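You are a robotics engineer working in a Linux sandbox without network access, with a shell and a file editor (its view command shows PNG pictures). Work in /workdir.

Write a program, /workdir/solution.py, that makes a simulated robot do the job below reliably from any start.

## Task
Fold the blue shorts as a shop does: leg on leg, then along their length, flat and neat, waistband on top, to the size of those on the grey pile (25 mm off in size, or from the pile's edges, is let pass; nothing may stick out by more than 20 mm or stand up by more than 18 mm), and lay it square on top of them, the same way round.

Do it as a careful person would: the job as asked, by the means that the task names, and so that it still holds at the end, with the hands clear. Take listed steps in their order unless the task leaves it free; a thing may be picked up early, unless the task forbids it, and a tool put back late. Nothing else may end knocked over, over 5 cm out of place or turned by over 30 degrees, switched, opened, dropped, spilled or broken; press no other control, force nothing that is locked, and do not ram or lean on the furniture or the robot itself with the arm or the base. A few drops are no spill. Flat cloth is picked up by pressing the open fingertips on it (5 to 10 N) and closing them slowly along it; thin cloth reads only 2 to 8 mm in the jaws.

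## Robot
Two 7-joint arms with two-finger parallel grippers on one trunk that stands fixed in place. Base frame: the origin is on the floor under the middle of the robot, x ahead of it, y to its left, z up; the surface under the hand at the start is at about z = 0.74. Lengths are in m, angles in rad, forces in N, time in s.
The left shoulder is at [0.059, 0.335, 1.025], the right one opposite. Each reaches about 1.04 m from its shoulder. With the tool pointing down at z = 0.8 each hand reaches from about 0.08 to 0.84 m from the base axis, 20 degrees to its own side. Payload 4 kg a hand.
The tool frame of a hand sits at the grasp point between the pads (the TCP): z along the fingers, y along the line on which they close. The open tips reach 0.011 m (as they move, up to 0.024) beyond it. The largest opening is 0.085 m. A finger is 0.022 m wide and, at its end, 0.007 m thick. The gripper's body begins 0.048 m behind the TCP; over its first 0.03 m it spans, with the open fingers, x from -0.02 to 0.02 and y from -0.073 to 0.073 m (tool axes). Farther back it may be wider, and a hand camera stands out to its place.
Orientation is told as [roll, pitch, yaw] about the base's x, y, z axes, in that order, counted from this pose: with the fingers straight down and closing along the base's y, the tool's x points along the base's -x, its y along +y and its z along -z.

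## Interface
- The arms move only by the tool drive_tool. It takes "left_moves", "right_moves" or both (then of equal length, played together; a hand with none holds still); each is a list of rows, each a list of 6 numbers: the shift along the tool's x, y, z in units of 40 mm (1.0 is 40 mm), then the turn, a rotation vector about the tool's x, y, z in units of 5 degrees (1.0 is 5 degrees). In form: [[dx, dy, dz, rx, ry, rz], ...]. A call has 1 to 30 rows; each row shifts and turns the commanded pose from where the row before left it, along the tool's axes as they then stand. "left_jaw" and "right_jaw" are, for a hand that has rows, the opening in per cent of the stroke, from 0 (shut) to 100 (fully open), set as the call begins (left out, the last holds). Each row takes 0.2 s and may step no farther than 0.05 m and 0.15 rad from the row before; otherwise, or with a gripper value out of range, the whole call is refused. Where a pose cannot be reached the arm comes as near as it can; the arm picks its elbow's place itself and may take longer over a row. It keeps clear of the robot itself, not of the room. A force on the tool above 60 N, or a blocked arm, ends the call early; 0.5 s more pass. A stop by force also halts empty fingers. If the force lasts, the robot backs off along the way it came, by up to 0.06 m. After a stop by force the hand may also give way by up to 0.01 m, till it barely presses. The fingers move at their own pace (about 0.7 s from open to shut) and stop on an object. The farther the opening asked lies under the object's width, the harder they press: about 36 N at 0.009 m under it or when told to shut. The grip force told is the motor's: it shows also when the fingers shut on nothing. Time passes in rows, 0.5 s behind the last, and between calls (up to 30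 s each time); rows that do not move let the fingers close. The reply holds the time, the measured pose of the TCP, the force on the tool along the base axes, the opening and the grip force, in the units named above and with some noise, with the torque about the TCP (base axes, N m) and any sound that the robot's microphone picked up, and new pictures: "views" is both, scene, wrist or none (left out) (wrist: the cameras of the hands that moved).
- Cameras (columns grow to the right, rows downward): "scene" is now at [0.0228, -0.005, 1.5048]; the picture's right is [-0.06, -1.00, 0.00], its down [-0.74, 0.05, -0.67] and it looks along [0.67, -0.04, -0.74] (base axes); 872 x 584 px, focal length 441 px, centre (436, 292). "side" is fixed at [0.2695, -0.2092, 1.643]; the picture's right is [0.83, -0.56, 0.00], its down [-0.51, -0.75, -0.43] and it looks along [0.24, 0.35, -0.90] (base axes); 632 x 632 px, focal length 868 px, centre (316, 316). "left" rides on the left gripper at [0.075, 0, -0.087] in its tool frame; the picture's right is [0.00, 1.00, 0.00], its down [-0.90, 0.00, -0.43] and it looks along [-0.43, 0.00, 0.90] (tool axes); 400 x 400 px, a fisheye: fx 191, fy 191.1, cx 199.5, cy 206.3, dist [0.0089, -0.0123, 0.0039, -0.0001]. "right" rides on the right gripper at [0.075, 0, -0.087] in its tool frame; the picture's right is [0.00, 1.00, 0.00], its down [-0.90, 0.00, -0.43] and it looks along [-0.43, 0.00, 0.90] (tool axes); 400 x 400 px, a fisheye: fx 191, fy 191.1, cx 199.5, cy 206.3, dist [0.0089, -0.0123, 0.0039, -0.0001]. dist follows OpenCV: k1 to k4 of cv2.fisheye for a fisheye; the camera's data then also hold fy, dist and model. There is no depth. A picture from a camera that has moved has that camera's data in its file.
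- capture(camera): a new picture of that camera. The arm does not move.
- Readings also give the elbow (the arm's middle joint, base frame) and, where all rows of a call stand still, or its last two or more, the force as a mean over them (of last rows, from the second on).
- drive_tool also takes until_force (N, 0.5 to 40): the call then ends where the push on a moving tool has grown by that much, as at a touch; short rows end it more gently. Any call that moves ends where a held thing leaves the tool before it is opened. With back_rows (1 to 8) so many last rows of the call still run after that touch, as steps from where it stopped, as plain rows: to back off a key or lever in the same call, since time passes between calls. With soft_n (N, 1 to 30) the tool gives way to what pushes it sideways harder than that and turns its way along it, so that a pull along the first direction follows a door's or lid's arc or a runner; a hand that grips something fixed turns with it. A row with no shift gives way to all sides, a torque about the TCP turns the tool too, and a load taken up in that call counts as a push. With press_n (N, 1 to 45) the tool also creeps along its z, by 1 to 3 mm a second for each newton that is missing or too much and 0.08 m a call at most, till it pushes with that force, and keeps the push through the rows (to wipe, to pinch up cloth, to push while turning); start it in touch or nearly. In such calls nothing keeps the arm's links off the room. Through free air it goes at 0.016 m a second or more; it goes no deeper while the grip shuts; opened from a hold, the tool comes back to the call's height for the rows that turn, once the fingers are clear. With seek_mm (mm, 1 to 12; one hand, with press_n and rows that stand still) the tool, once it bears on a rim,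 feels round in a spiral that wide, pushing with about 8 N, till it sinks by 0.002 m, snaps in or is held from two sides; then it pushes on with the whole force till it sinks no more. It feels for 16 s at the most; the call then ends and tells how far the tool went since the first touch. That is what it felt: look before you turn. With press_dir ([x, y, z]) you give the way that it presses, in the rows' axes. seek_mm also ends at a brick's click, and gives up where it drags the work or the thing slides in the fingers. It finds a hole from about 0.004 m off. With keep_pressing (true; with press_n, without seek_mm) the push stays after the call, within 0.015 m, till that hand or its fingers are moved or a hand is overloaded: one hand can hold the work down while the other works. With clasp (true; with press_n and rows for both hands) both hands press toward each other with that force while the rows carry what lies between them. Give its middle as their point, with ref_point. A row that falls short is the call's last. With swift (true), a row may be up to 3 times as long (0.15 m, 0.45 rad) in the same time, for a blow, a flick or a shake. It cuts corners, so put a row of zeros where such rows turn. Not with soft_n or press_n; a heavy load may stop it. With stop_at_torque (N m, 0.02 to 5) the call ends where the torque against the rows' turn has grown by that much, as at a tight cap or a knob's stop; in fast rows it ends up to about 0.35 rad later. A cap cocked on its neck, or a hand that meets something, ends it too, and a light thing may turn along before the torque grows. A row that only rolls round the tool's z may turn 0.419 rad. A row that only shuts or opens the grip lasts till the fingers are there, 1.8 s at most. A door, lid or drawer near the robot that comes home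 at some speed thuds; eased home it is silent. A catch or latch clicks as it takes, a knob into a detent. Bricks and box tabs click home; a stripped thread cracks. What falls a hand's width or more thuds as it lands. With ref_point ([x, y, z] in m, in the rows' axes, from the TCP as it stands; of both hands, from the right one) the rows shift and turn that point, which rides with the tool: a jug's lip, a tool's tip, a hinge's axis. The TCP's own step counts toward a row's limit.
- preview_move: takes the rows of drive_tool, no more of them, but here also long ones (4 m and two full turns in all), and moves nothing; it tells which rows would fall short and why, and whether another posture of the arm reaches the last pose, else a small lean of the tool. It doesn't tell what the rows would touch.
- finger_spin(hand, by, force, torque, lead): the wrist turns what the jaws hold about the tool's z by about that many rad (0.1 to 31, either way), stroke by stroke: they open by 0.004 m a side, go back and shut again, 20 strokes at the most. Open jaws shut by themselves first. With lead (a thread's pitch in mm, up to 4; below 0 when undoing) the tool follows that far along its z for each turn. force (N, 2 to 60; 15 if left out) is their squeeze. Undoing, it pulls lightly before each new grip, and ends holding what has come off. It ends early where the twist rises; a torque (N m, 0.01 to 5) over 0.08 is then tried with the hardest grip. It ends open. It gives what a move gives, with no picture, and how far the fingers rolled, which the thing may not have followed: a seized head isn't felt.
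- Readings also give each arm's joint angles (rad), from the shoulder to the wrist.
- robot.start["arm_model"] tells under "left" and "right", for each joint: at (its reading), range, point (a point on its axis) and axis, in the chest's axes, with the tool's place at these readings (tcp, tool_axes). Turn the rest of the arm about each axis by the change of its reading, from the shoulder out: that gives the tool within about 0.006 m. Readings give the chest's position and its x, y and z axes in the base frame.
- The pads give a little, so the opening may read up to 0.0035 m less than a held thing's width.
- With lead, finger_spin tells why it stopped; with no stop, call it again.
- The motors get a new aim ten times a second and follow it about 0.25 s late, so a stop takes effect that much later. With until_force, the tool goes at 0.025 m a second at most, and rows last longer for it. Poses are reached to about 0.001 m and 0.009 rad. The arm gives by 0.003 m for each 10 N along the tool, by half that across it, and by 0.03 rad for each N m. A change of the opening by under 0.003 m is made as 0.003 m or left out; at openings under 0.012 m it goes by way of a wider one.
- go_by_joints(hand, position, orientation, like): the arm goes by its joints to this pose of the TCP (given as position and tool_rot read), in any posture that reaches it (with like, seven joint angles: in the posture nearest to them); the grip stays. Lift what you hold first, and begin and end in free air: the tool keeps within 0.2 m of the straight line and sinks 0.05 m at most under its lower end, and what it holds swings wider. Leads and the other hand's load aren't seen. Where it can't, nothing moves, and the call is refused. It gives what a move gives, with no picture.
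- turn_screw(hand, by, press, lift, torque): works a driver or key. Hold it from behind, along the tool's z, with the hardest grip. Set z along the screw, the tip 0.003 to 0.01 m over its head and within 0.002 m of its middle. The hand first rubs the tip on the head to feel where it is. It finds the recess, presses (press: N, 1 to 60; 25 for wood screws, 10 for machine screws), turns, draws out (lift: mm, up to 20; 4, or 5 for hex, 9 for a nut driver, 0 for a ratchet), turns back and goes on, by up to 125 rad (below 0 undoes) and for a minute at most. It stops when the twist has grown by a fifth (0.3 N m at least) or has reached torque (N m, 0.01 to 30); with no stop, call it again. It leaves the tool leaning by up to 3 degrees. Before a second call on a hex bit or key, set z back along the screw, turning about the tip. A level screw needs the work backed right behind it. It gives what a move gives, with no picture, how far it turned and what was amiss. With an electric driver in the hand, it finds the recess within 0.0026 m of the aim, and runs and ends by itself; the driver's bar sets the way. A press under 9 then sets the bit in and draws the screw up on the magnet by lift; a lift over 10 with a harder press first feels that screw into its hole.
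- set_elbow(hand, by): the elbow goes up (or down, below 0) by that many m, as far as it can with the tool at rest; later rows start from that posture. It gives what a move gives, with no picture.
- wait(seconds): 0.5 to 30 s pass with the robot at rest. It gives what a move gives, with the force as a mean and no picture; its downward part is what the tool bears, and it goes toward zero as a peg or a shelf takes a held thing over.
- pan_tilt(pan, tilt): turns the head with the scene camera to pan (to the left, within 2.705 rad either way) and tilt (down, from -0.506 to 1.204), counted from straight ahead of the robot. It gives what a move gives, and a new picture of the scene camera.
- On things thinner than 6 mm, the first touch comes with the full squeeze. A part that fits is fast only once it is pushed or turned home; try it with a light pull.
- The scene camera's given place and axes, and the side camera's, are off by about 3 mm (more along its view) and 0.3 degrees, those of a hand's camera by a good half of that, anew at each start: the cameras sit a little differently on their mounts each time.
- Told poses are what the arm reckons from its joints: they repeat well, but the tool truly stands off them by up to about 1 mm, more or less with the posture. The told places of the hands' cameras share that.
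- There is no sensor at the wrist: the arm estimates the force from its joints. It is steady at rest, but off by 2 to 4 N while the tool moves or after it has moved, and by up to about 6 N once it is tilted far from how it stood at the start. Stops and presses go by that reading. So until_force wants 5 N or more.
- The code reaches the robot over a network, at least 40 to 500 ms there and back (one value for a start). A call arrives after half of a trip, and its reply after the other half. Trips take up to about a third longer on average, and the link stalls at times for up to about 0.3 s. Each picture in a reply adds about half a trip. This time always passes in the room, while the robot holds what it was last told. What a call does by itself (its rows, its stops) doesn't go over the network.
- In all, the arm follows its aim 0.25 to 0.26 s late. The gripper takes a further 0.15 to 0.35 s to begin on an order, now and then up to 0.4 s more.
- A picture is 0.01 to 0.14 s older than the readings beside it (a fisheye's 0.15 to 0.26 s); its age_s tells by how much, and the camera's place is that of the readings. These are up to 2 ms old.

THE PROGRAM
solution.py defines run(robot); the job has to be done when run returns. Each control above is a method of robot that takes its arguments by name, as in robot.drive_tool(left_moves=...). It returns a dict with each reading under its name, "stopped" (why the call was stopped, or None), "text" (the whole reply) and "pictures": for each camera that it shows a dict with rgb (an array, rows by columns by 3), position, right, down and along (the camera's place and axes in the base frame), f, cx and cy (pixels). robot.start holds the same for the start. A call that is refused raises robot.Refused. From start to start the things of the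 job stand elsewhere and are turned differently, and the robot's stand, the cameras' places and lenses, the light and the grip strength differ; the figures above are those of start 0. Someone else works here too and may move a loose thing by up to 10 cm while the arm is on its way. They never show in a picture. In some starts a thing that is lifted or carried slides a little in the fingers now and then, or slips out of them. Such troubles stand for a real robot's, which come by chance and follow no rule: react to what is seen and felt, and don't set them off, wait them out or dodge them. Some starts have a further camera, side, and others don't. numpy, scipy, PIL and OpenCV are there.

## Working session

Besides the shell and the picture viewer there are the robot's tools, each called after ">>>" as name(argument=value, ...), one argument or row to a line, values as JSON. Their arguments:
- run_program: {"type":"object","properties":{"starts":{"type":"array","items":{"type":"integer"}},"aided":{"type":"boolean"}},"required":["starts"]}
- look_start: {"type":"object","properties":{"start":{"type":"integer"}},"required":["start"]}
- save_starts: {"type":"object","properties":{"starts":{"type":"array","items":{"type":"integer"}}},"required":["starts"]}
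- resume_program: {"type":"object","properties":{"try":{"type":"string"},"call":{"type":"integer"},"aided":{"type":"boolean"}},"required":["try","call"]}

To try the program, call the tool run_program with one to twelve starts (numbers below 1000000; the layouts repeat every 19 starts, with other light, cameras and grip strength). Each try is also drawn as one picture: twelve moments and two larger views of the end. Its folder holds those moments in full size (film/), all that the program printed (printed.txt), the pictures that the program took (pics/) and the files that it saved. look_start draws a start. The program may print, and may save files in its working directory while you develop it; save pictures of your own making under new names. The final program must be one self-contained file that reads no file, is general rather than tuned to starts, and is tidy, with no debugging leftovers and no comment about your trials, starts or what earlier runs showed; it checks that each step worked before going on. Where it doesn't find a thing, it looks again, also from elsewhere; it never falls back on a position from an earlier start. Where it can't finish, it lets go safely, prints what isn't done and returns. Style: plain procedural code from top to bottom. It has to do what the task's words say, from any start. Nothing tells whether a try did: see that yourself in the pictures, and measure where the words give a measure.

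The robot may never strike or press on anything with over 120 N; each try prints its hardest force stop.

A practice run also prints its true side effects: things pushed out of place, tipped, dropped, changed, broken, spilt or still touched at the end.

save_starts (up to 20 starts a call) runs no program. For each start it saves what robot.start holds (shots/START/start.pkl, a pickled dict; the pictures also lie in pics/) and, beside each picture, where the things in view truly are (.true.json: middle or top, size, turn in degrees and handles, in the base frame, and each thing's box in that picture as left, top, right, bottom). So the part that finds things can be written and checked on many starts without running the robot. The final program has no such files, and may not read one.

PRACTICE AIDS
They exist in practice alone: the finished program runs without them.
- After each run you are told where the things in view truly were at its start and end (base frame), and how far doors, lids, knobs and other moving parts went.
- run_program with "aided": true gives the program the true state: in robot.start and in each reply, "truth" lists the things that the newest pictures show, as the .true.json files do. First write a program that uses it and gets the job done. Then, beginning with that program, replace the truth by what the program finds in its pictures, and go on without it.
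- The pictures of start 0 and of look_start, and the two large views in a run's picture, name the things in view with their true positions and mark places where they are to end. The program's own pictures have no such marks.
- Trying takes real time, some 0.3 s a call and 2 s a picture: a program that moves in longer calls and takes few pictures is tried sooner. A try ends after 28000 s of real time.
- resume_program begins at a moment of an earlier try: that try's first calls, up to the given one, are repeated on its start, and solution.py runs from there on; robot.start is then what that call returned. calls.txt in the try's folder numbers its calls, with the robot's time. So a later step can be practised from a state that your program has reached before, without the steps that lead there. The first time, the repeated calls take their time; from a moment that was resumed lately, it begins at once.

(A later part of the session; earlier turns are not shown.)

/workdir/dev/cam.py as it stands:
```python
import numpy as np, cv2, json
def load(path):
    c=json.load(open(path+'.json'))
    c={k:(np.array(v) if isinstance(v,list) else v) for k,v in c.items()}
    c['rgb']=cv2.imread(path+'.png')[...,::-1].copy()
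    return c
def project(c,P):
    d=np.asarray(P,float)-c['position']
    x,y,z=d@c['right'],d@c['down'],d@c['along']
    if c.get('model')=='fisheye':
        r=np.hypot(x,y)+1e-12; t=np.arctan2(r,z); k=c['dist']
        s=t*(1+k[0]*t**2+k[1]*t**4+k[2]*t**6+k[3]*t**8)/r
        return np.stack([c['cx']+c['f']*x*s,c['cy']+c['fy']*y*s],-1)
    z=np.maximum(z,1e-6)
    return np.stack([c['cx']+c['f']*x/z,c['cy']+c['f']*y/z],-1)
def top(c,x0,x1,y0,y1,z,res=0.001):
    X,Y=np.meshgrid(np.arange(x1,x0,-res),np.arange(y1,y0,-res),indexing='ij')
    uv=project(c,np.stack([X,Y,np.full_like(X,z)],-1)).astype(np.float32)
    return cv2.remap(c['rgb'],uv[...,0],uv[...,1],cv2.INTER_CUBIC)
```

```bash
cd /workdir; for s in 0 4 7 8 18 6; do echo "== $s"; grep -h "STATE\|LOST\|!\|NO \|GOAL\|END\|leg \|HALF\|FOLDED\|RESULT\|drawn\|edge \|tip " runs/018_start$s/log.txt | grep -v SETUP | cut -c1-170; done
```

```text
== 0
[5| 18.1|  23] STATE 0 0 0.046 [0.636, -0.053, 2.382] 0.397
[12| 37.3| 179] tip [0.472, 0.198] 0.285
[22| 57.2| 448] tip [0.456, 0.035] 0.448
[32| 82.6| 819] tip [0.587, -0.121] 0.613
[44|110.8|1159] STATE 2 0 0.155 [0.782, 0.079, 3.057] 0.926
[55|134.8|1353] STATE 0 1 0.204 [0.372, 0.104, -0.129] 0.888
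[55|134.8|1353] leg 1 [0.427, 0.272] [0.44, 0.028] 0.389 0.352
[67|162.9|1579] STATE 0 2 0.182 [0.359, 0.11, -0.126] 0.736
[78|192.9|1781] STATE 0 3 0.183 [0.374, 0.064, 0.265] 0.714
[89|221.3|1988] STATE 0 4 0.181 [0.36, 0.085, 0.094] 0.657
[96|239.5|2087] tip [0.45, -0.069] 0.552
[109|269.1|2310] STATE 2 0 0.127 [0.648, -0.021, 2.836] 0.735
[118|292.9|2480] END Done()
== 4
[5| 18.2|  23] STATE 0 0 0.045 [0.338, -0.094, 0.772] 0.413
[12| 39.9| 193] tip [0.488, 0.072] 0.362
[22| 64.4| 536] tip [0.416, -0.07] 0.509
[34| 93.8| 950] STATE 2 0 0.123 [0.688, 0.151, 3.304] 0.45
[47|123.7|1227] STATE 1 0 0.164 [0.773, 0.082, 3.123] 0.998
[58|149.8|1462] STATE 0 1 0.217 [0.399, 0.081, -0.049] 0.996
[58|149.8|1462] leg 1 [0.459, 0.291] [0.462, 0.055] 0.38 0.183
[70|180.1|1634] STATE 0 2 0.216 [0.397, 0.081, -0.037] 0.994
[70|180.1|1634] leg 1 [0.455, 0.298] [0.439, 0.057] 0.292 0.249
[70|180.1|1634] leg -1 [0.458, 0.302] [0.468, 0.068] 0.283 0.301
[71|180.1|1635] leg 1 [0.455, 0.298] [0.441, 0.057] 0.289 0.246
[71|180.1|1635] leg -1 [0.458, 0.302] [0.467, 0.068] 0.282 0.309
[80|203.4|1810] HALF [0.396, 0.053, 0.028] 0.785 0.104 [[-0.017, -0.318], [0.45, -0.001]]
[80|203.4|1810] leg -1 [0.449, 0.322] [0.447, 0.061] 0.182 0.339
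[87|216.6|1905] edge 0.0 {'left': np.float64(-0.01703135775815249), 'right': np.float64(-0.025193678836333104)} {'left': np.float64(-0.02398528981969847), 'right': np.flo
[87|216.6|1905] drawn 0.0
[93|233.0|2041] FOLDED [0.83, -0.089, 0.057] 0.577 0.071 [0.305, 0.319]
[100|246.9|2129] LOST lay_on_pile Lost('the fingers did not catch all layers')
[105|257.3|2169] FOLDED [0.832, -0.083, 0.04] 0.639 0.069 [0.293, 0.318]
[112|269.9|2281] LOST lay_on_pile Lost('the fingers did not catch all layers')
[117|280.3|2327] FOLDED [0.844, -0.08, 0.019] 0.669 0.069 [0.287, 0.327]
[124|294.2|2422] edge -0.143 {'left': np.float64(-0.13575081685194618), 'right': np.float64(-0.1397218656418087)} {'left': np.float64(0.11026189212998161), 'right': np.fl
[124|294.2|2422] GOAL 0 0.19
[132|315.5|2605] RESULT [-0.006, 0.006] 0.105 0.727 0.074 [[-0.012, -0.002], [0.008, 0.02]]
== 7
[5| 18.6|  25] STATE 0 0 0.048 [0.388, -0.118, -0.348] 0.396
[12| 37.8| 193] tip [0.496, 0.165] 0.279
[22| 60.3| 495] tip [0.474, 0.121] 0.323
[32| 83.0| 814] tip [0.487, 0.085] 0.359
[42|104.8|1089] tip [0.488, -0.023] 0.467
[55|132.8|1325] STATE 2 0 0.098 [0.374, 0.206, 0.232] 0.506
[68|162.6|1590] STATE 1 0 0.119 [0.6, -0.035, 2.825] 0.58
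[80|187.8|1826] STATE 0 0 0.081 [0.546, 0.108, 3.433] 0.533
[87|209.5|1983] tip [0.541, -0.087] 0.535
[97|231.9|2131] tip [0.418, -0.119] 0.566
[110|264.5|2363] STATE 2 0 0.175 [0.785, 0.126, 3.237] 0.997
[119|287.7|2520] END Done()
== 8
[5| 19.9|  27] STATE 0 0 0.047 [0.474, 0.26, -0.419] 0.336
[12| 40.0| 224] tip [0.494, 0.178] 0.36
[22| 66.5| 555] tip [0.533, -0.036] 0.576
[34| 97.3| 922] STATE 2 0 0.158 [0.762, 0.178, 3.251] 0.958
[45|124.5|1212] STATE 0 1 0.204 [0.37, 0.144, -0.161] 0.915
[45|124.5|1212] leg 1 [0.427, 0.265] [0.457, 0.056] 0.486 0.352
[56|153.8|1457] STATE 0 2 0.212 [0.369, 0.15, -0.117] 0.901
[56|153.8|1457] leg 1 [0.453, 0.297] [0.459, 0.058] 0.305 0.342
[56|153.8|1457] leg -1 [0.433, 0.296] [0.451, 0.063] 0.294 0.282
[57|153.8|1460] leg 1 [0.453, 0.297] [0.458, 0.058] 0.305 0.348
[57|153.8|1460] leg -1 [0.432, 0.296] [0.451, 0.063] 0.297 0.28
[66|183.3|1607] HALF [0.429, 0.124, -0.251] 0.738 0.113 [[-0.004, -0.296], [0.488, 0.001]]
[66|183.3|1607] leg -1 [0.49, 0.277] [0.47, 0.036] 0.268 0.277
[73|198.8|1760] LOST fold_length Lost('the fingers did not catch all layers')
[77|206.5|1813] HALF [0.429, 0.08, -0.102] 0.708 0.111 [[-0.004, -0.308], [0.45, 0.036]]
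[77|206.5|1813] leg -1 [0.439, 0.3] [0.453, 0.059] 0.27 0.289
[84|221.3|1896] LOST fold_length Lost('the fingers did not catch all layers')
[88|231.2|1959] HALF [0.431, 0.08, -0.102] 0.684 0.11 [[0.001, -0.309], [0.448, 0.037]]
[88|231.2|1959] leg -1 [0.438, 0.3] [0.452, 0.059] 0.277 0.283
[88|231.2|1959] LOST fold_length Spoiled('the legs do not lie on each other')
[92|235.7|1966] STATE 0 0 0.11 [0.846, -0.187, 3.122] 0.555
[99|261.1|2160] tip [0.503, 0.124] 0.414
[109|288.6|2395] tip [0.544, -0.046] 0.586
[114|303.2|2507] LOST stopped in row 5 (right hand): the held thing left the tool; the commanded pose is now the measured one
[118|313.7|2572] END Done()
== 18
[5| 18.9|  23] STATE 0 0 0.051 [0.45, -0.173, -0.174] 0.403
[12| 38.4| 172] tip [0.583, 0.159] 0.316
[22| 60.8| 459] tip [0.521, -0.009] 0.484
[34| 87.9| 879] STATE 2 0 0.125 [0.418, 0.14, 0.124] 0.5
[46|118.2|1228] STATE 1 0 0.095 [0.736, 0.154, 3.264] 0.484
[58|145.4|1505] STATE 0 0 0.113 [0.651, 0.138, 2.642] 0.465
[65|169.3|1650] tip [0.643, -0.113] 0.593
[77|194.6|1886] STATE 2 0 0.149 [0.443, 0.051, 0.164] 0.503
[89|224.7|2087] STATE 1 0 0.169 [0.796, 0.065, 3.078] 0.998
[100|253.9|2309] STATE 0 1 0.229 [0.401, 0.091, 0.018] 0.992
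[100|253.9|2309] leg 1 [0.484, 0.304] [0.468, 0.07] 0.272 0.355
[100|253.9|2309] leg -1 [0.469, 0.279] [0.478, 0.04] 0.423 0.298
[112|285.9|2464] STATE 0 2 0.228 [0.41, 0.086, 0.02] 0.99
[112|285.9|2464] leg 1 [0.476, 0.314] [0.476, 0.081] 0.269 0.365
[112|285.9|2464] leg -1 [0.454, 0.292] [0.477, 0.059] 0.419 0.314
[121|309.7|2612] END Done()
== 6
[5| 18.4|  22] STATE 0 0 0.048 [0.283, -0.218, -0.616] 0.401
[12| 37.4| 173] tip [0.51, 0.129] 0.292
[22| 59.5| 505] tip [0.394, 0.071] 0.359
[32| 81.4| 819] tip [0.417, -0.007] 0.431
[42|105.8|1151] tip [0.375, 0.017] 0.416
[56|136.4|1501] STATE 2 0 0.131 [0.393, 0.094, 0.099] 0.486
[68|165.7|1682] STATE 1 0 0.168 [0.781, 0.079, 3.158] 0.993
[79|192.1|1894] STATE 0 1 0.227 [0.4, 0.063, 0.015] 0.996
[79|192.1|1894] leg 1 [0.48, 0.294] [0.467, 0.048] 0.279 0.358
[79|192.1|1894] leg -1 [0.48, 0.306] [0.471, 0.062] 0.282 0.282
[80|192.1|1896] leg 1 [0.48, 0.294] [0.468, 0.049] 0.277 0.357
[80|192.1|1896] leg -1 [0.481, 0.306] [0.472, 0.062] 0.278 0.283
[89|213.4|2036] HALF [0.431, 0.046, 0.046] 0.814 0.107 [[-0.028, -0.298], [0.446, 0.001]]
[89|213.4|2036] leg -1 [0.448, 0.285] [0.438, 0.056] 0.289 0.341
[96|226.7|2126] LOST fold_length Lost('the fingers did not catch all layers')
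[100|233.8|2172] HALF [0.425, 0.047, 0.047] 0.893 0.107 [[-0.017, -0.301], [0.45, 0.004]]
[100|233.8|2172] leg -1 [0.452, 0.287] [0.444, 0.058] 0.299 0.346
[107|247.7|2297] edge 0.0 {'left': np.float64(-0.0059164419596119365), 'right': np.float64(-0.020962086088496274)} {'left': np.float64(-0.020581776635942767), 'right': np
[107|247.7|2297] drawn 0.0
[113|265.7|2431] FOLDED [0.857, -0.073, 0.105] 0.652 0.072 [0.301, 0.289]
[120|278.8|2527] edge -0.151 {'left': np.float64(-0.13920638262667798), 'right': np.float64(-0.1581211810150463)} {'left': np.float64(0.10459379283275663), 'right': np.fl
[120|278.8|2527] GOAL 0 0.19
[128|299.9|2669] RESULT [0.006, -0.0] -0.094 0.736 0.072 [[-0.005, 0.007], [0.024, -0.006]]
```

```bash
cd /workdir; for s in 16 11 3 10 9 13; do echo "== $s"; grep -h "STATE\|LOST\|!\|NO \|GOAL\|END\|leg \|HALF\|FOLDED\|RESULT\|drawn\|edge \|tip " runs/018_start$s/log.txt | grep -v SETUP | cut -c1-170; done; cat dev/stage.py dev/seq.py
```

```text
== 16
[5| 19.2|  24] STATE 0 0 0.051 [0.47, -0.186, 0.863] 0.428
[12| 36.2| 157] tip [0.493, 0.051] 0.358
[22| 59.5| 434] tip [0.534, -0.159] 0.569
[34| 85.1| 814] STATE 2 0 0.099 [0.587, 0.076, 3.309] 0.486
[46|108.0|1119] STATE 1 0 0.154 [0.705, 0.028, 3.058] 0.498
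[58|135.6|1345] STATE 0 0 0.172 [0.762, 0.084, 3.142] 0.994
[69|162.2|1570] STATE 0 1 0.226 [0.386, 0.089, 0.028] 0.997
[69|162.2|1570] leg 1 [0.473, 0.302] [0.469, 0.052] 0.333 0.309
[69|162.2|1570] leg -1 [0.473, 0.273] [0.461, 0.048] 0.333 0.322
[70|162.2|1571] leg 1 [0.473, 0.302] [0.469, 0.053] 0.333 0.31
[70|162.2|1571] leg -1 [0.473, 0.273] [0.462, 0.047] 0.335 0.311
[79|184.4|1686] HALF [0.395, 0.065, 0.053] 0.679 0.118 [[-0.004, -0.297], [0.48, 0.003]]
[79|184.4|1686] leg -1 [0.477, 0.284] [0.477, 0.039] 0.306 0.321
[79|184.4|1686] LOST fold_length Spoiled('the legs do not lie on each other')
[83|188.2|1691] STATE 0 0 0.118 [0.887, -0.109, 3.389] 0.552
[90|210.3|1905] tip [0.455, 0.019] 0.392
[100|233.3|2099] tip [0.515, -0.171] 0.58
[112|258.4|2308] STATE 2 0 0.136 [0.683, 0.19, 3.351] 0.484
[122|280.4|2468] END Done()
== 11
[5| 17.4|  23] STATE 0 0 0.048 [0.442, -0.233, -0.335] 0.395
[12| 34.8| 152] tip [0.555, 0.059] 0.341
[22| 57.7| 436] tip [0.643, -0.169] 0.575
[34| 81.7| 768] STATE 2 0 0.095 [0.728, 0.032, 2.972] 0.501
[46|107.3|1128] STATE 1 0 0.112 [0.656, 0.029, 3.588] 0.469
[58|130.7|1340] STATE 0 0 0.081 [0.597, 0.133, 3.489] 0.467
[65|146.4|1505] tip [0.542, -0.161] 0.561
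[77|168.9|1680] STATE 2 0 0.089 [0.603, -0.039, 2.653] 0.648
[84|186.8|1877] LOST stopped in row 4 (right hand): the held thing left the tool; the commanded pose is now the measured one
[90|199.3|1939] STATE 1 0 0.075 [1.067, 0.155, 3.763] 0.446
[97|216.5|2069] tip [0.52, -0.158] 0.559
[109|239.2|2283] STATE 2 0 0.129 [0.666, -0.048, 2.582] 0.798
[120|265.5|2462] STATE 0 1 0.194 [0.416, 0.104, 0.024] 0.806
[129|287.6|2611] END Done()
== 3
[5| 19.8|  26] STATE 0 0 0.051 [0.408, -0.277, -0.328] 0.403
[12| 40.5| 209] tip [0.5, 0.117] 0.283
[22| 63.1| 519] tip [0.379, 0.12] 0.298
[26| 70.2| 693] LOST the shorts are not in view
[30| 76.4| 723] STATE 0 0 0.007 [0.178, 0.134, 0.029] 0.189
[31| 80.6| 730] LOST the shorts are not in view
[35| 86.0| 738] STATE 0 0 0.007 [0.178, 0.135, 0.022] 0.187
[36| 88.9| 741] LOST the shorts have been moved
[40| 94.0| 748] STATE 0 0 0.007 [0.178, 0.134, 0.032] 0.188
[41| 97.4| 752] LOST the shorts are not in view
[45|102.5| 760] STATE 0 0 0.007 [0.178, 0.135, 0.024] 0.187
[46|105.9| 764] LOST the shorts are not in view
[50|110.9| 773] STATE 0 0 0.007 [0.178, 0.135, 0.028] 0.188
[51|114.2| 779] LOST the shorts are not in view
[55|119.2| 788] STATE 0 0 0.007 [0.178, 0.134, 0.032] 0.188
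[56|122.7| 792] LOST the shorts are not in view
[60|128.0| 800] STATE 0 0 0.007 [0.179, 0.134, 0.032] 0.188
[61|130.9| 803] LOST the shorts have been moved
[65|135.9| 812] STATE 0 0 0.007 [0.178, 0.134, 0.032] 0.188
[66|139.4| 817] LOST the shorts are not in view
[70|144.7| 825] STATE 0 0 0.007 [0.178, 0.134, 0.029] 0.188
[71|148.1| 830] LOST the shorts are not in view
[75|153.2| 840] STATE 0 0 0.007 [0.178, 0.134, 0.03] 0.188
[76|156.2| 843] LOST the shorts have been moved
[80|161.3| 851] STATE 0 0 0.007 [0.178, 0.134, 0.032] 0.188
[81|164.7| 855] LOST the shorts are not in view
[85|169.7| 864] STATE 0 0 0.007 [0.178, 0.134, 0.032] 0.188
[86|173.0| 869] LOST the shorts are not in view
[90|179.0| 881] STATE 0 0 0.007 [0.178, 0.134, 0.032] 0.188
[91|183.1| 887] LOST the shorts are not in view
[95|188.3| 896] STATE 0 0 0.007 [0.178, 0.134, 0.029] 0.188
[96|191.6| 902] LOST the shorts are not in view
[100|196.8| 913] STATE 0 0 0.007 [0.178, 0.134, 0.028] 0.188
[101|199.8| 918] LOST the shorts have been moved
[103|202.8| 922] LOST spread Lost('the shorts do not lie flat')
[107|207.3| 930] STATE 0 0 0.007 [0.178, 0.134, 0.029] 0.188
[108|210.8| 936] LOST the shorts are not in view
[112|216.4| 946] STATE 0 0 0.007 [0.178, 0.134, 0.029] 0.188
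[113|219.8| 953] LOST the shorts are not in view
[117|225.7| 962] STATE 0 0 0.007 [0.178, 0.134, 0.032] 0.188
[118|229.4| 968] LOST the shorts have been moved
[122|234.7| 976] STATE 0 0 0.007 [0.178, 0.135, 0.022] 0.187
[123|238.1| 981] LOST the shorts are not in view
[127|243.1| 991] STATE 0 0 0.007 [0.178, 0.134, 0.029] 0.188
[128|246.0| 996] LOST the shorts have been moved
[132|250.8|1005] STATE 0 0 0.007 [0.178, 0.134, 0.033] 0.188
[133|254.2|1010] LOST the shorts are not in view
[137|259.2|1019] STATE 0 0 0.007 [0.178, 0.134, 0.029] 0.188
[138|262.7|1025] LOST the shorts are not in view
[142|267.9|1034] STATE 0 0 0.007 [0.178, 0.134, 0.029] 0.188
[143|270.8|1038] LOST the shorts have been moved
[147|275.8|1045] STATE 0 0 0.007 [0.178, 0.134, 0.032] 0.188
[148|279.2|1049] LOST the shorts are not in view
[150|282.2|1053] END Done()
== 10
[5| 19.4|  26] STATE 0 0 0.052 [0.554, -0.265, -0.381] 0.403
[12| 39.0| 237] tip [0.671, 0.063] 0.332
[22| 58.5| 490] tip [0.587, -0.106] 0.505
[34| 83.3| 846] STATE 2 0 0.113 [0.685, 0.322, 3.846] 0.713
[46|107.8|1135] STATE 1 0 0.17 [0.885, 0.309, 3.744] 0.685
[58|136.7|1393] STATE 0 0 0.133 [0.756, 0.245, 3.411] 0.783
[69|162.0|1572] STATE 0 1 0.122 [0.835, 0.177, 3.61] 0.561
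[76|177.8|1666] tip [0.705, -0.21] 0.606
[88|206.8|1907] STATE 2 0 0.176 [0.951, 0.126, 3.106] 0.995
[99|233.7|2088] STATE 0 1 0.214 [0.472, 0.142, -0.016] 0.884
[99|233.7|2088] leg 1 [0.464, 0.284] [0.463, 0.047] 0.243 0.3
[99|233.7|2088] leg -1 [0.478, 0.268] [0.465, 0.042] 0.295 0.286
[100|233.7|2089] leg 1 [0.465, 0.285] [0.463, 0.047] 0.233 0.301
[100|233.7|2089] leg -1 [0.478, 0.268] [0.465, 0.042] 0.294 0.287
[101|238.7|2095] LOST fold_legs Lost('out of reach')
[105|244.9|2103] leg 1 [0.465, 0.285] [0.463, 0.047] 0.233 0.302
[105|244.9|2103] leg -1 [0.478, 0.268] [0.465, 0.042] 0.294 0.288
[109|254.8|2151] NO POSE ('left', [True, True, True, True, True, True, True, True, True, True, True, True, False, False]) ('right', [True, True, True, True, True, True, T
[109|254.8|2151] LOST fold_legs Lost('out of reach')
[114|263.8|2192] leg 1 [0.492, 0.265] [0.462, 0.022] 0.268 0.321
[114|263.8|2192] leg -1 [0.445, 0.295] [0.455, 0.07] 0.285 0.294
[118|271.8|2225] NO POSE ('left', [True, True, True, True, True, True, True, True, True, True, True, False, False, False]) ('right', [True, True, True, True, True, True, 
[118|271.8|2225] LOST fold_legs Lost('out of reach')
[122|278.6|2260] STATE 0 0 0.215 [0.474, 0.117, 0.112] 0.877
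[131|298.6|2398] END Done()
== 9
[5| 20.2|  25] STATE 0 0 0.048 [0.531, 0.036, 0.552] 0.365
[12| 38.4| 204] tip [0.454, 0.482] 0.279
[22| 60.0| 497] tip [0.419, 0.336] 0.428
[32| 84.0| 827] tip [0.486, 0.2] 0.559
[45|115.7|1127] STATE 2 0 0.171 [0.784, 0.346, 3.134] 0.954
[57|145.3|1304] STATE 0 1 0.208 [0.4, 0.333, -0.035] 0.995
[57|145.3|1304] leg 1 [0.441, 0.278] [0.463, 0.076] 0.265 0.302
[68|170.0|1507] STATE 0 2 0.214 [0.382, 0.33, 0.021] 0.986
[68|170.0|1507] leg 1 [0.456, 0.28] [0.473, 0.072] 0.254 0.353
[79|195.6|1645] STATE 0 3 0.21 [0.376, 0.337, -0.011] 0.982
[79|195.6|1645] leg 1 [0.45, 0.284] [0.469, 0.068] 0.297 0.307
[79|195.6|1645] leg -1 [0.448, 0.274] [0.458, 0.073] 0.24 0.302
[91|225.7|1863] STATE 0 4 0.218 [0.376, 0.34, -0.027] 0.976
[91|225.7|1863] leg 1 [0.442, 0.285] [0.468, 0.06] 0.275 0.327
[91|225.7|1863] leg -1 [0.484, 0.272] [0.468, 0.044] 0.289 0.282
[92|225.7|1865] leg 1 [0.441, 0.285] [0.468, 0.061] 0.281 0.325
[92|225.7|1865] leg -1 [0.484, 0.272] [0.468, 0.044] 0.285 0.281
[101|250.4|2004] HALF [0.328, 0.291, 0.138] 0.863 0.106 [[-0.013, -0.29], [0.454, 0.015]]
[101|250.4|2004] leg -1 [0.431, 0.289] [0.459, 0.058] 0.284 0.264
[108|263.4|2085] edge 0.0 {'left': np.float64(-0.004461507229109063), 'right': np.float64(-0.011527645239275434)} {'left': np.float64(-0.008263689478258257), 'right': np.
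[108|263.4|2085] drawn 0.0
[114|281.3|2236] FOLDED [0.787, 0.208, 0.155] 0.614 0.073 [0.314, 0.309]
[121|294.5|2333] edge -0.157 {'left': np.float64(-0.14873621663179215), 'right': np.float64(-0.15949588192424807)} {'left': np.float64(0.10070602583784821), 'right': np.f
[121|294.5|2333] GOAL 0 0.19
[130|322.3|2537] RESULT [-0.005, 0.001] 0.048 0.669 0.073 [[-0.007, -0.0], [0.019, 0.009]]
== 13
[5| 19.0|  24] STATE 0 0 0.048 [0.562, 0.148, 0.609] 0.373
[12| 35.8| 181] tip [0.486, 0.513] 0.325
[22| 60.0| 474] tip [0.552, 0.237] 0.603
[35| 88.7| 777] STATE 2 0 0.175 [0.785, 0.401, 3.148] 0.71
[46|114.1|1060] STATE 0 1 0.191 [0.355, 0.354, -0.16] 0.799
[58|142.3|1268] STATE 0 2 0.191 [0.371, 0.35, -0.108] 0.805
[69|168.7|1500] STATE 0 3 0.192 [0.375, 0.338, 0.024] 0.807
[80|193.6|1640] STATE 0 4 0.18 [0.39, 0.326, 0.113] 0.82
[87|213.5|1824] tip [0.459, 0.269] 0.57
[100|241.5|2002] STATE 2 0 0.162 [0.767, 0.404, 3.108] 0.94
[112|273.7|2196] STATE 0 1 0.186 [0.387, 0.339, -0.107] 0.86
[121|295.7|2359] END Done()
"""stage.py RUN TAG [cam] [offset] [starts]: montage of the picture taken at each log line holding TAG"""
import sys, glob, re, os, numpy as np, cv2
sys.path.insert(0, '/workdir/dev')
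from cam import *
def events(d):
    groups = sorted({int(os.path.basename(f).split('_')[0]) for f in glob.glob(d + '/pics/*.png') if re.match(r'\d+_', os.path.basename(f))})
    L = open(d + '/log.txt').read().split('\n')
    if any('PIC' in l for l in L):
        calls = [int(l[1:].split('|')[0]) for l in L if ' PIC' in l]
        return L, dict(zip(calls, groups[len(groups) - len(calls):]))
    calls = sorted({int(l[1:].split('|')[0]) for l in L if 'views=' in l or 'TRUTH' in l})
    return L, dict(zip(calls[::-1], groups[::-1]))
def tile(ims, cols):
    while len(ims) % cols: ims.append(np.zeros_like(ims[0]))
    return np.vstack([np.hstack(ims[i:i + cols]) for i in range(0, len(ims), cols)])
if __name__ == '__main__':
    run, tag = sys.argv[1:3]
    cam = sys.argv[3] if len(sys.argv) > 3 else 'scene'
    off = int(sys.argv[4]) if len(sys.argv) > 4 else 0
    dirs = ['runs/%s_start%s' % (run, s) for s in sys.argv[5].split(',')] if len(sys.argv) > 5 else sorted(glob.glob('runs/%s_start*' % run), key=lambda d: int(d.split('start')[1]))
    half = float(os.environ.get('HALF', 0.37)); px = int(os.environ.get('PX', 440)); ims = []
    for d in dirs:
        if not os.path.exists(d + '/log.txt'): continue
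        L, ev = events(d)
        for l in L:
            if re.search(tag, l):
                n = int(l[1:].split('|')[0])
                cs = [k for k in sorted(ev) if os.path.exists('%s/pics/%03d_%s.png' % (d, ev[k], cam))]
                before = [k for k in cs if k <= n]
                i = len(before) - 1 + off
                if not 0 <= i < len(cs): continue
                c = load('%s/pics/%03d_%s' % (d, ev[cs[i]], cam))
                if os.environ.get('RAW'):
                    im = cv2.resize(c['rgb'], (px, px * c['rgb'].shape[0] // c['rgb'].shape[1]), interpolation=cv2.INTER_CUBIC)
                else:
                    t = top(c, 0.1, 1.2, -1.1, 0.9, 0.745, 0.01).astype(float)
                    m = ((t[..., 2] - t[..., 0]) / (t[..., 2] + t[..., 0] + 12) > 0.13) & (t[..., 2] > t[..., 1])
                    ii, jj = np.nonzero(m)
                    x, y = (1.2 - 0.01 * np.median(ii), 0.9 - 0.01 * np.median(jj)) if len(ii) else (0.6, 0)
                    im = cv2.resize(top(c, x - half, x + half, y - half, y + half, float(os.environ.get('Z', 0.745)), 2 * half / px), (px, px))
                    im = np.clip(im.astype(float) * float(os.environ.get('GAIN', 1.25)), 0, 255).astype(np.uint8)
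                im = np.ascontiguousarray(im)
                cv2.putText(im, '%s #%d' % (d.split('start')[1], cs[i]), (4, 18), 0, 0.6, (255, 0, 0), 2)
                ims.append(im)
    cv2.imwrite(os.environ.get('OUT', 'dev/v.png'), tile(ims, int(os.environ.get('COLS', 4)))[..., ::-1])
"""seq.py RUNDIR [cams] [first] [last]: all pictures of a try in order"""
import sys, glob, os, re, cv2, numpy as np
sys.path.insert(0, '/workdir/dev')
from stage import tile, events
d = 'runs/' + sys.argv[1]
cams = sys.argv[2].split(',') if len(sys.argv) > 2 else ['left', 'right', 'scene', 'side']
lo, hi = (int(sys.argv[3]), int(sys.argv[4])) if len(sys.argv) > 4 else (1, 9999)
L, ev = events(d); px = int(os.environ.get('PX', 400)); ims = []
for n in sorted(ev):
    for c in cams:
        f = '%s/pics/%03d_%s.png' % (d, ev[n], c)
        if lo <= n <= hi and os.path.exists(f):
            im = cv2.imread(f)
            if c in ('left', 'right') and os.environ.get('ZOOM'):
                k = int(os.environ['ZOOM']); im = im[240 - k:240 + k, 200 - k:200 + k]
            if c == 'scene':
                g = im.astype(float); m = (g[..., 0] - g[..., 2]) / (g[..., 0] + g[..., 2] + 12) > 0.13
                i, j = [int(np.median(v)) for v in np.nonzero(m)] if m.any() else (292, 436)
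                k = int(os.environ.get('SC', 170)); i, j = np.clip(i, k, 584 - k), np.clip(j, k, 872 - k); im = im[i - k:i + k, j - k:j + k]
            im = cv2.resize(im, (px, px), interpolation=cv2.INTER_CUBIC)
            im = np.clip(im * (150. / max(90, np.percentile(im, 80))) ** 0.7, 0, 255).astype(np.uint8) if np.percentile(im, 80) < 150 else im
            cv2.putText(im, '#%d %s' % (n, c), (4, 18), 0, 0.6, (0, 0, 255), 2); ims.append(im)
cv2.imwrite(os.environ.get('OUT', 'dev/v.png'), tile(ims, int(os.environ.get('COLS', 4))))
```

```bash
cd /workdir; PX=330 COLS=6 HALF=0.36 python3 dev/stage.py 018 "STATE 0 [1-4]"
```

```text
(no output)
```

View /workdir/dev/v.png

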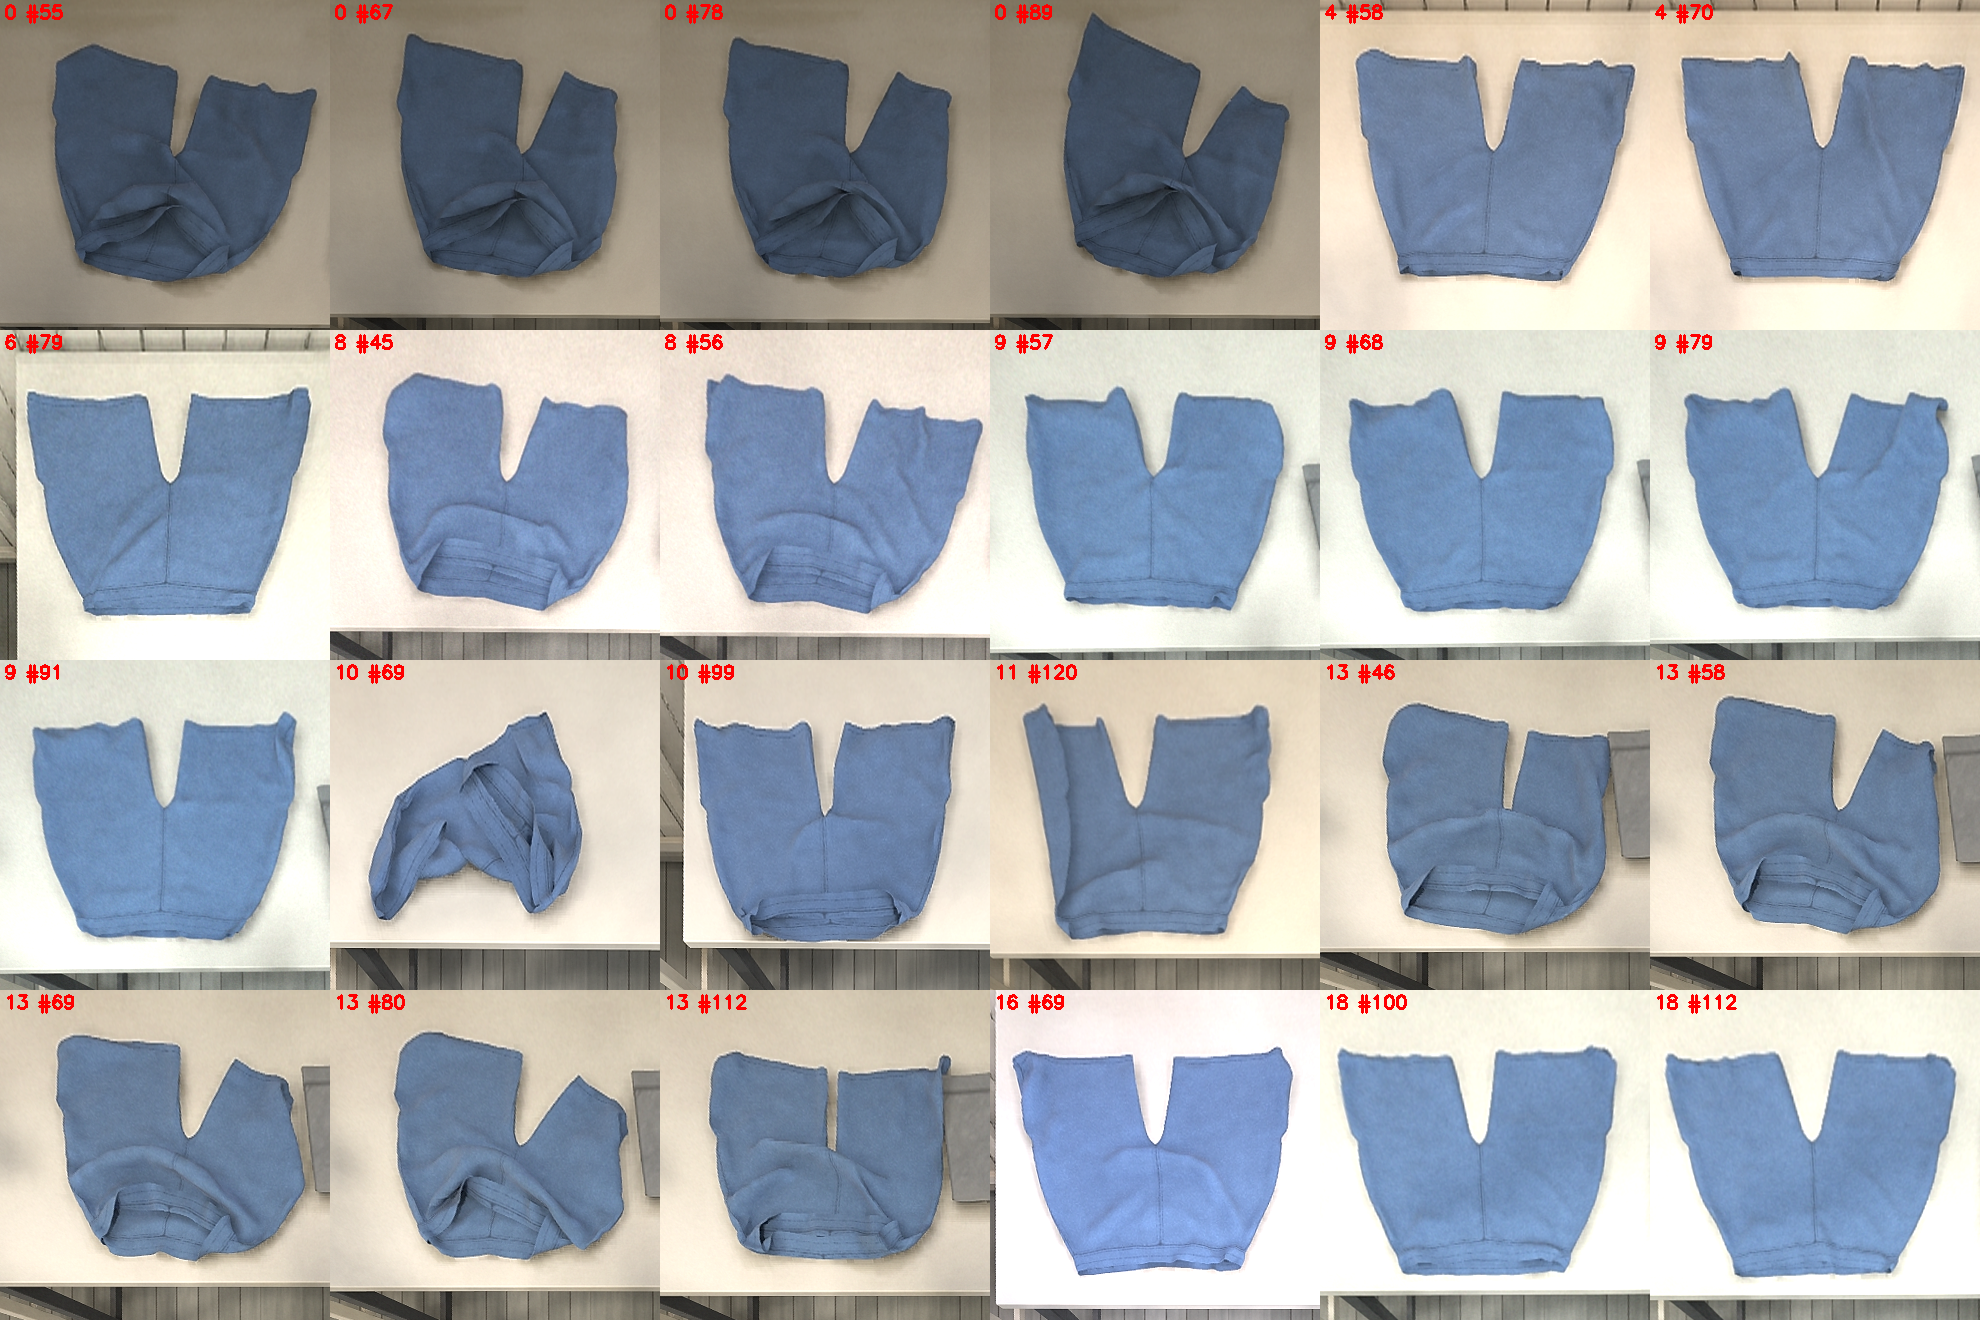

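```bash
cd /workdir; PX=280 COLS=7 HALF=0.38 python3 dev/stage.py 018 "STATE [12] 0|STATE 0 0 0.[1]" scene 0 0,4,6,7,8,9,10,11,13,16,18
```

```text
(no output)
```

View /workdir/dev/v.png

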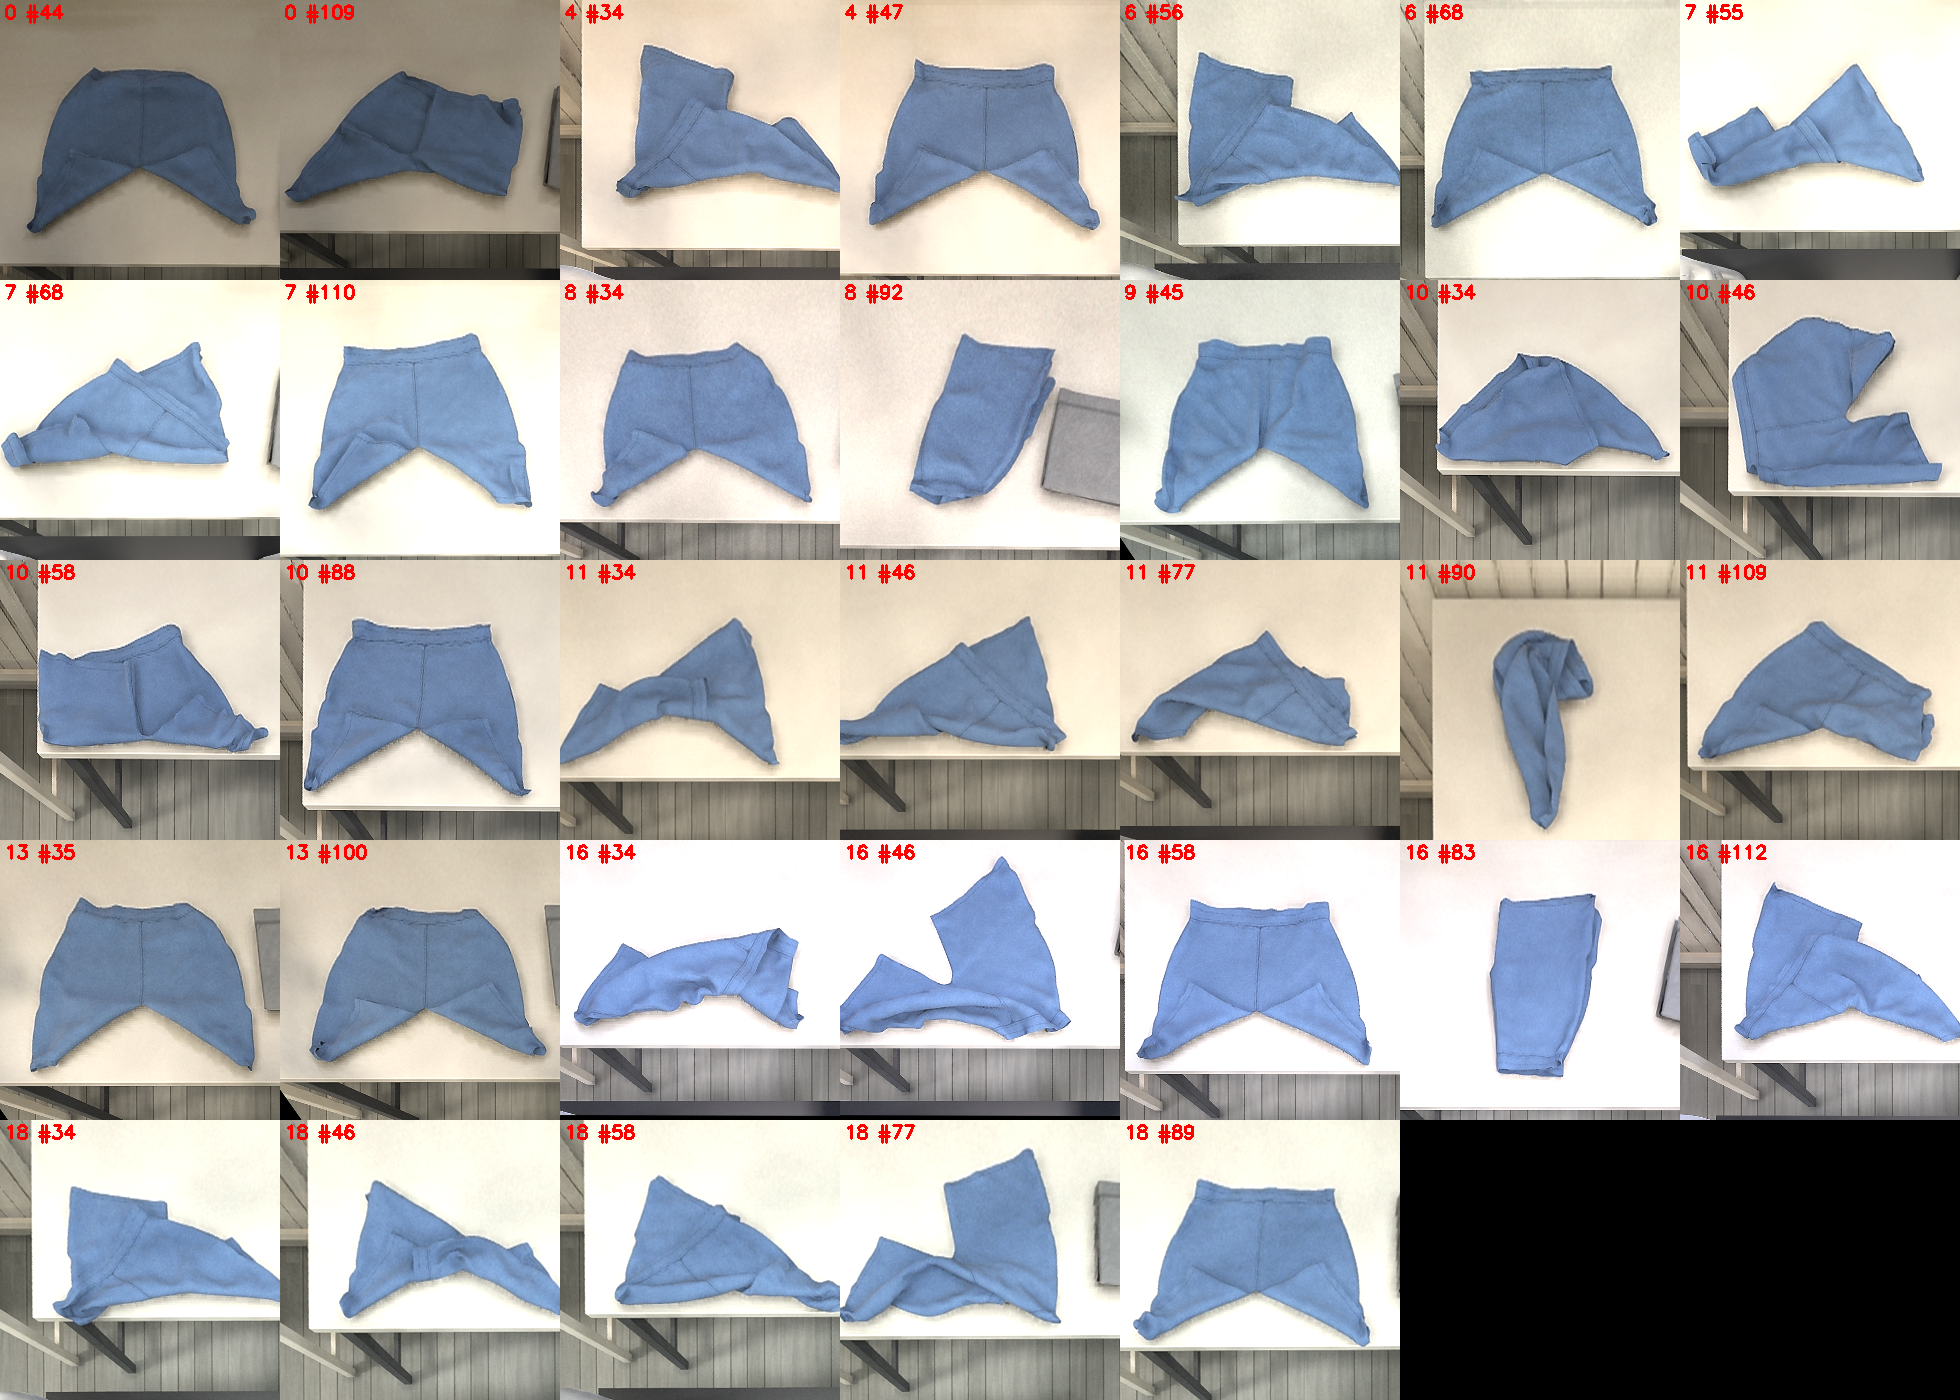

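```bash
cd /workdir; PX=440 COLS=4 HALF=0.3 python3 dev/stage.py 018 "HALF" scene 0; OUT=dev/v2.png PX=440 COLS=4 HALF=0.24 Z=0.752 python3 dev/stage.py 018 "FOLDED" left 0;  OUT=dev/v3.png PX=600 COLS=3 HALF=0.24 Z=0.784 python3 dev/stage.py 018 "RESULT" right 0
```

```text
(no output)
```

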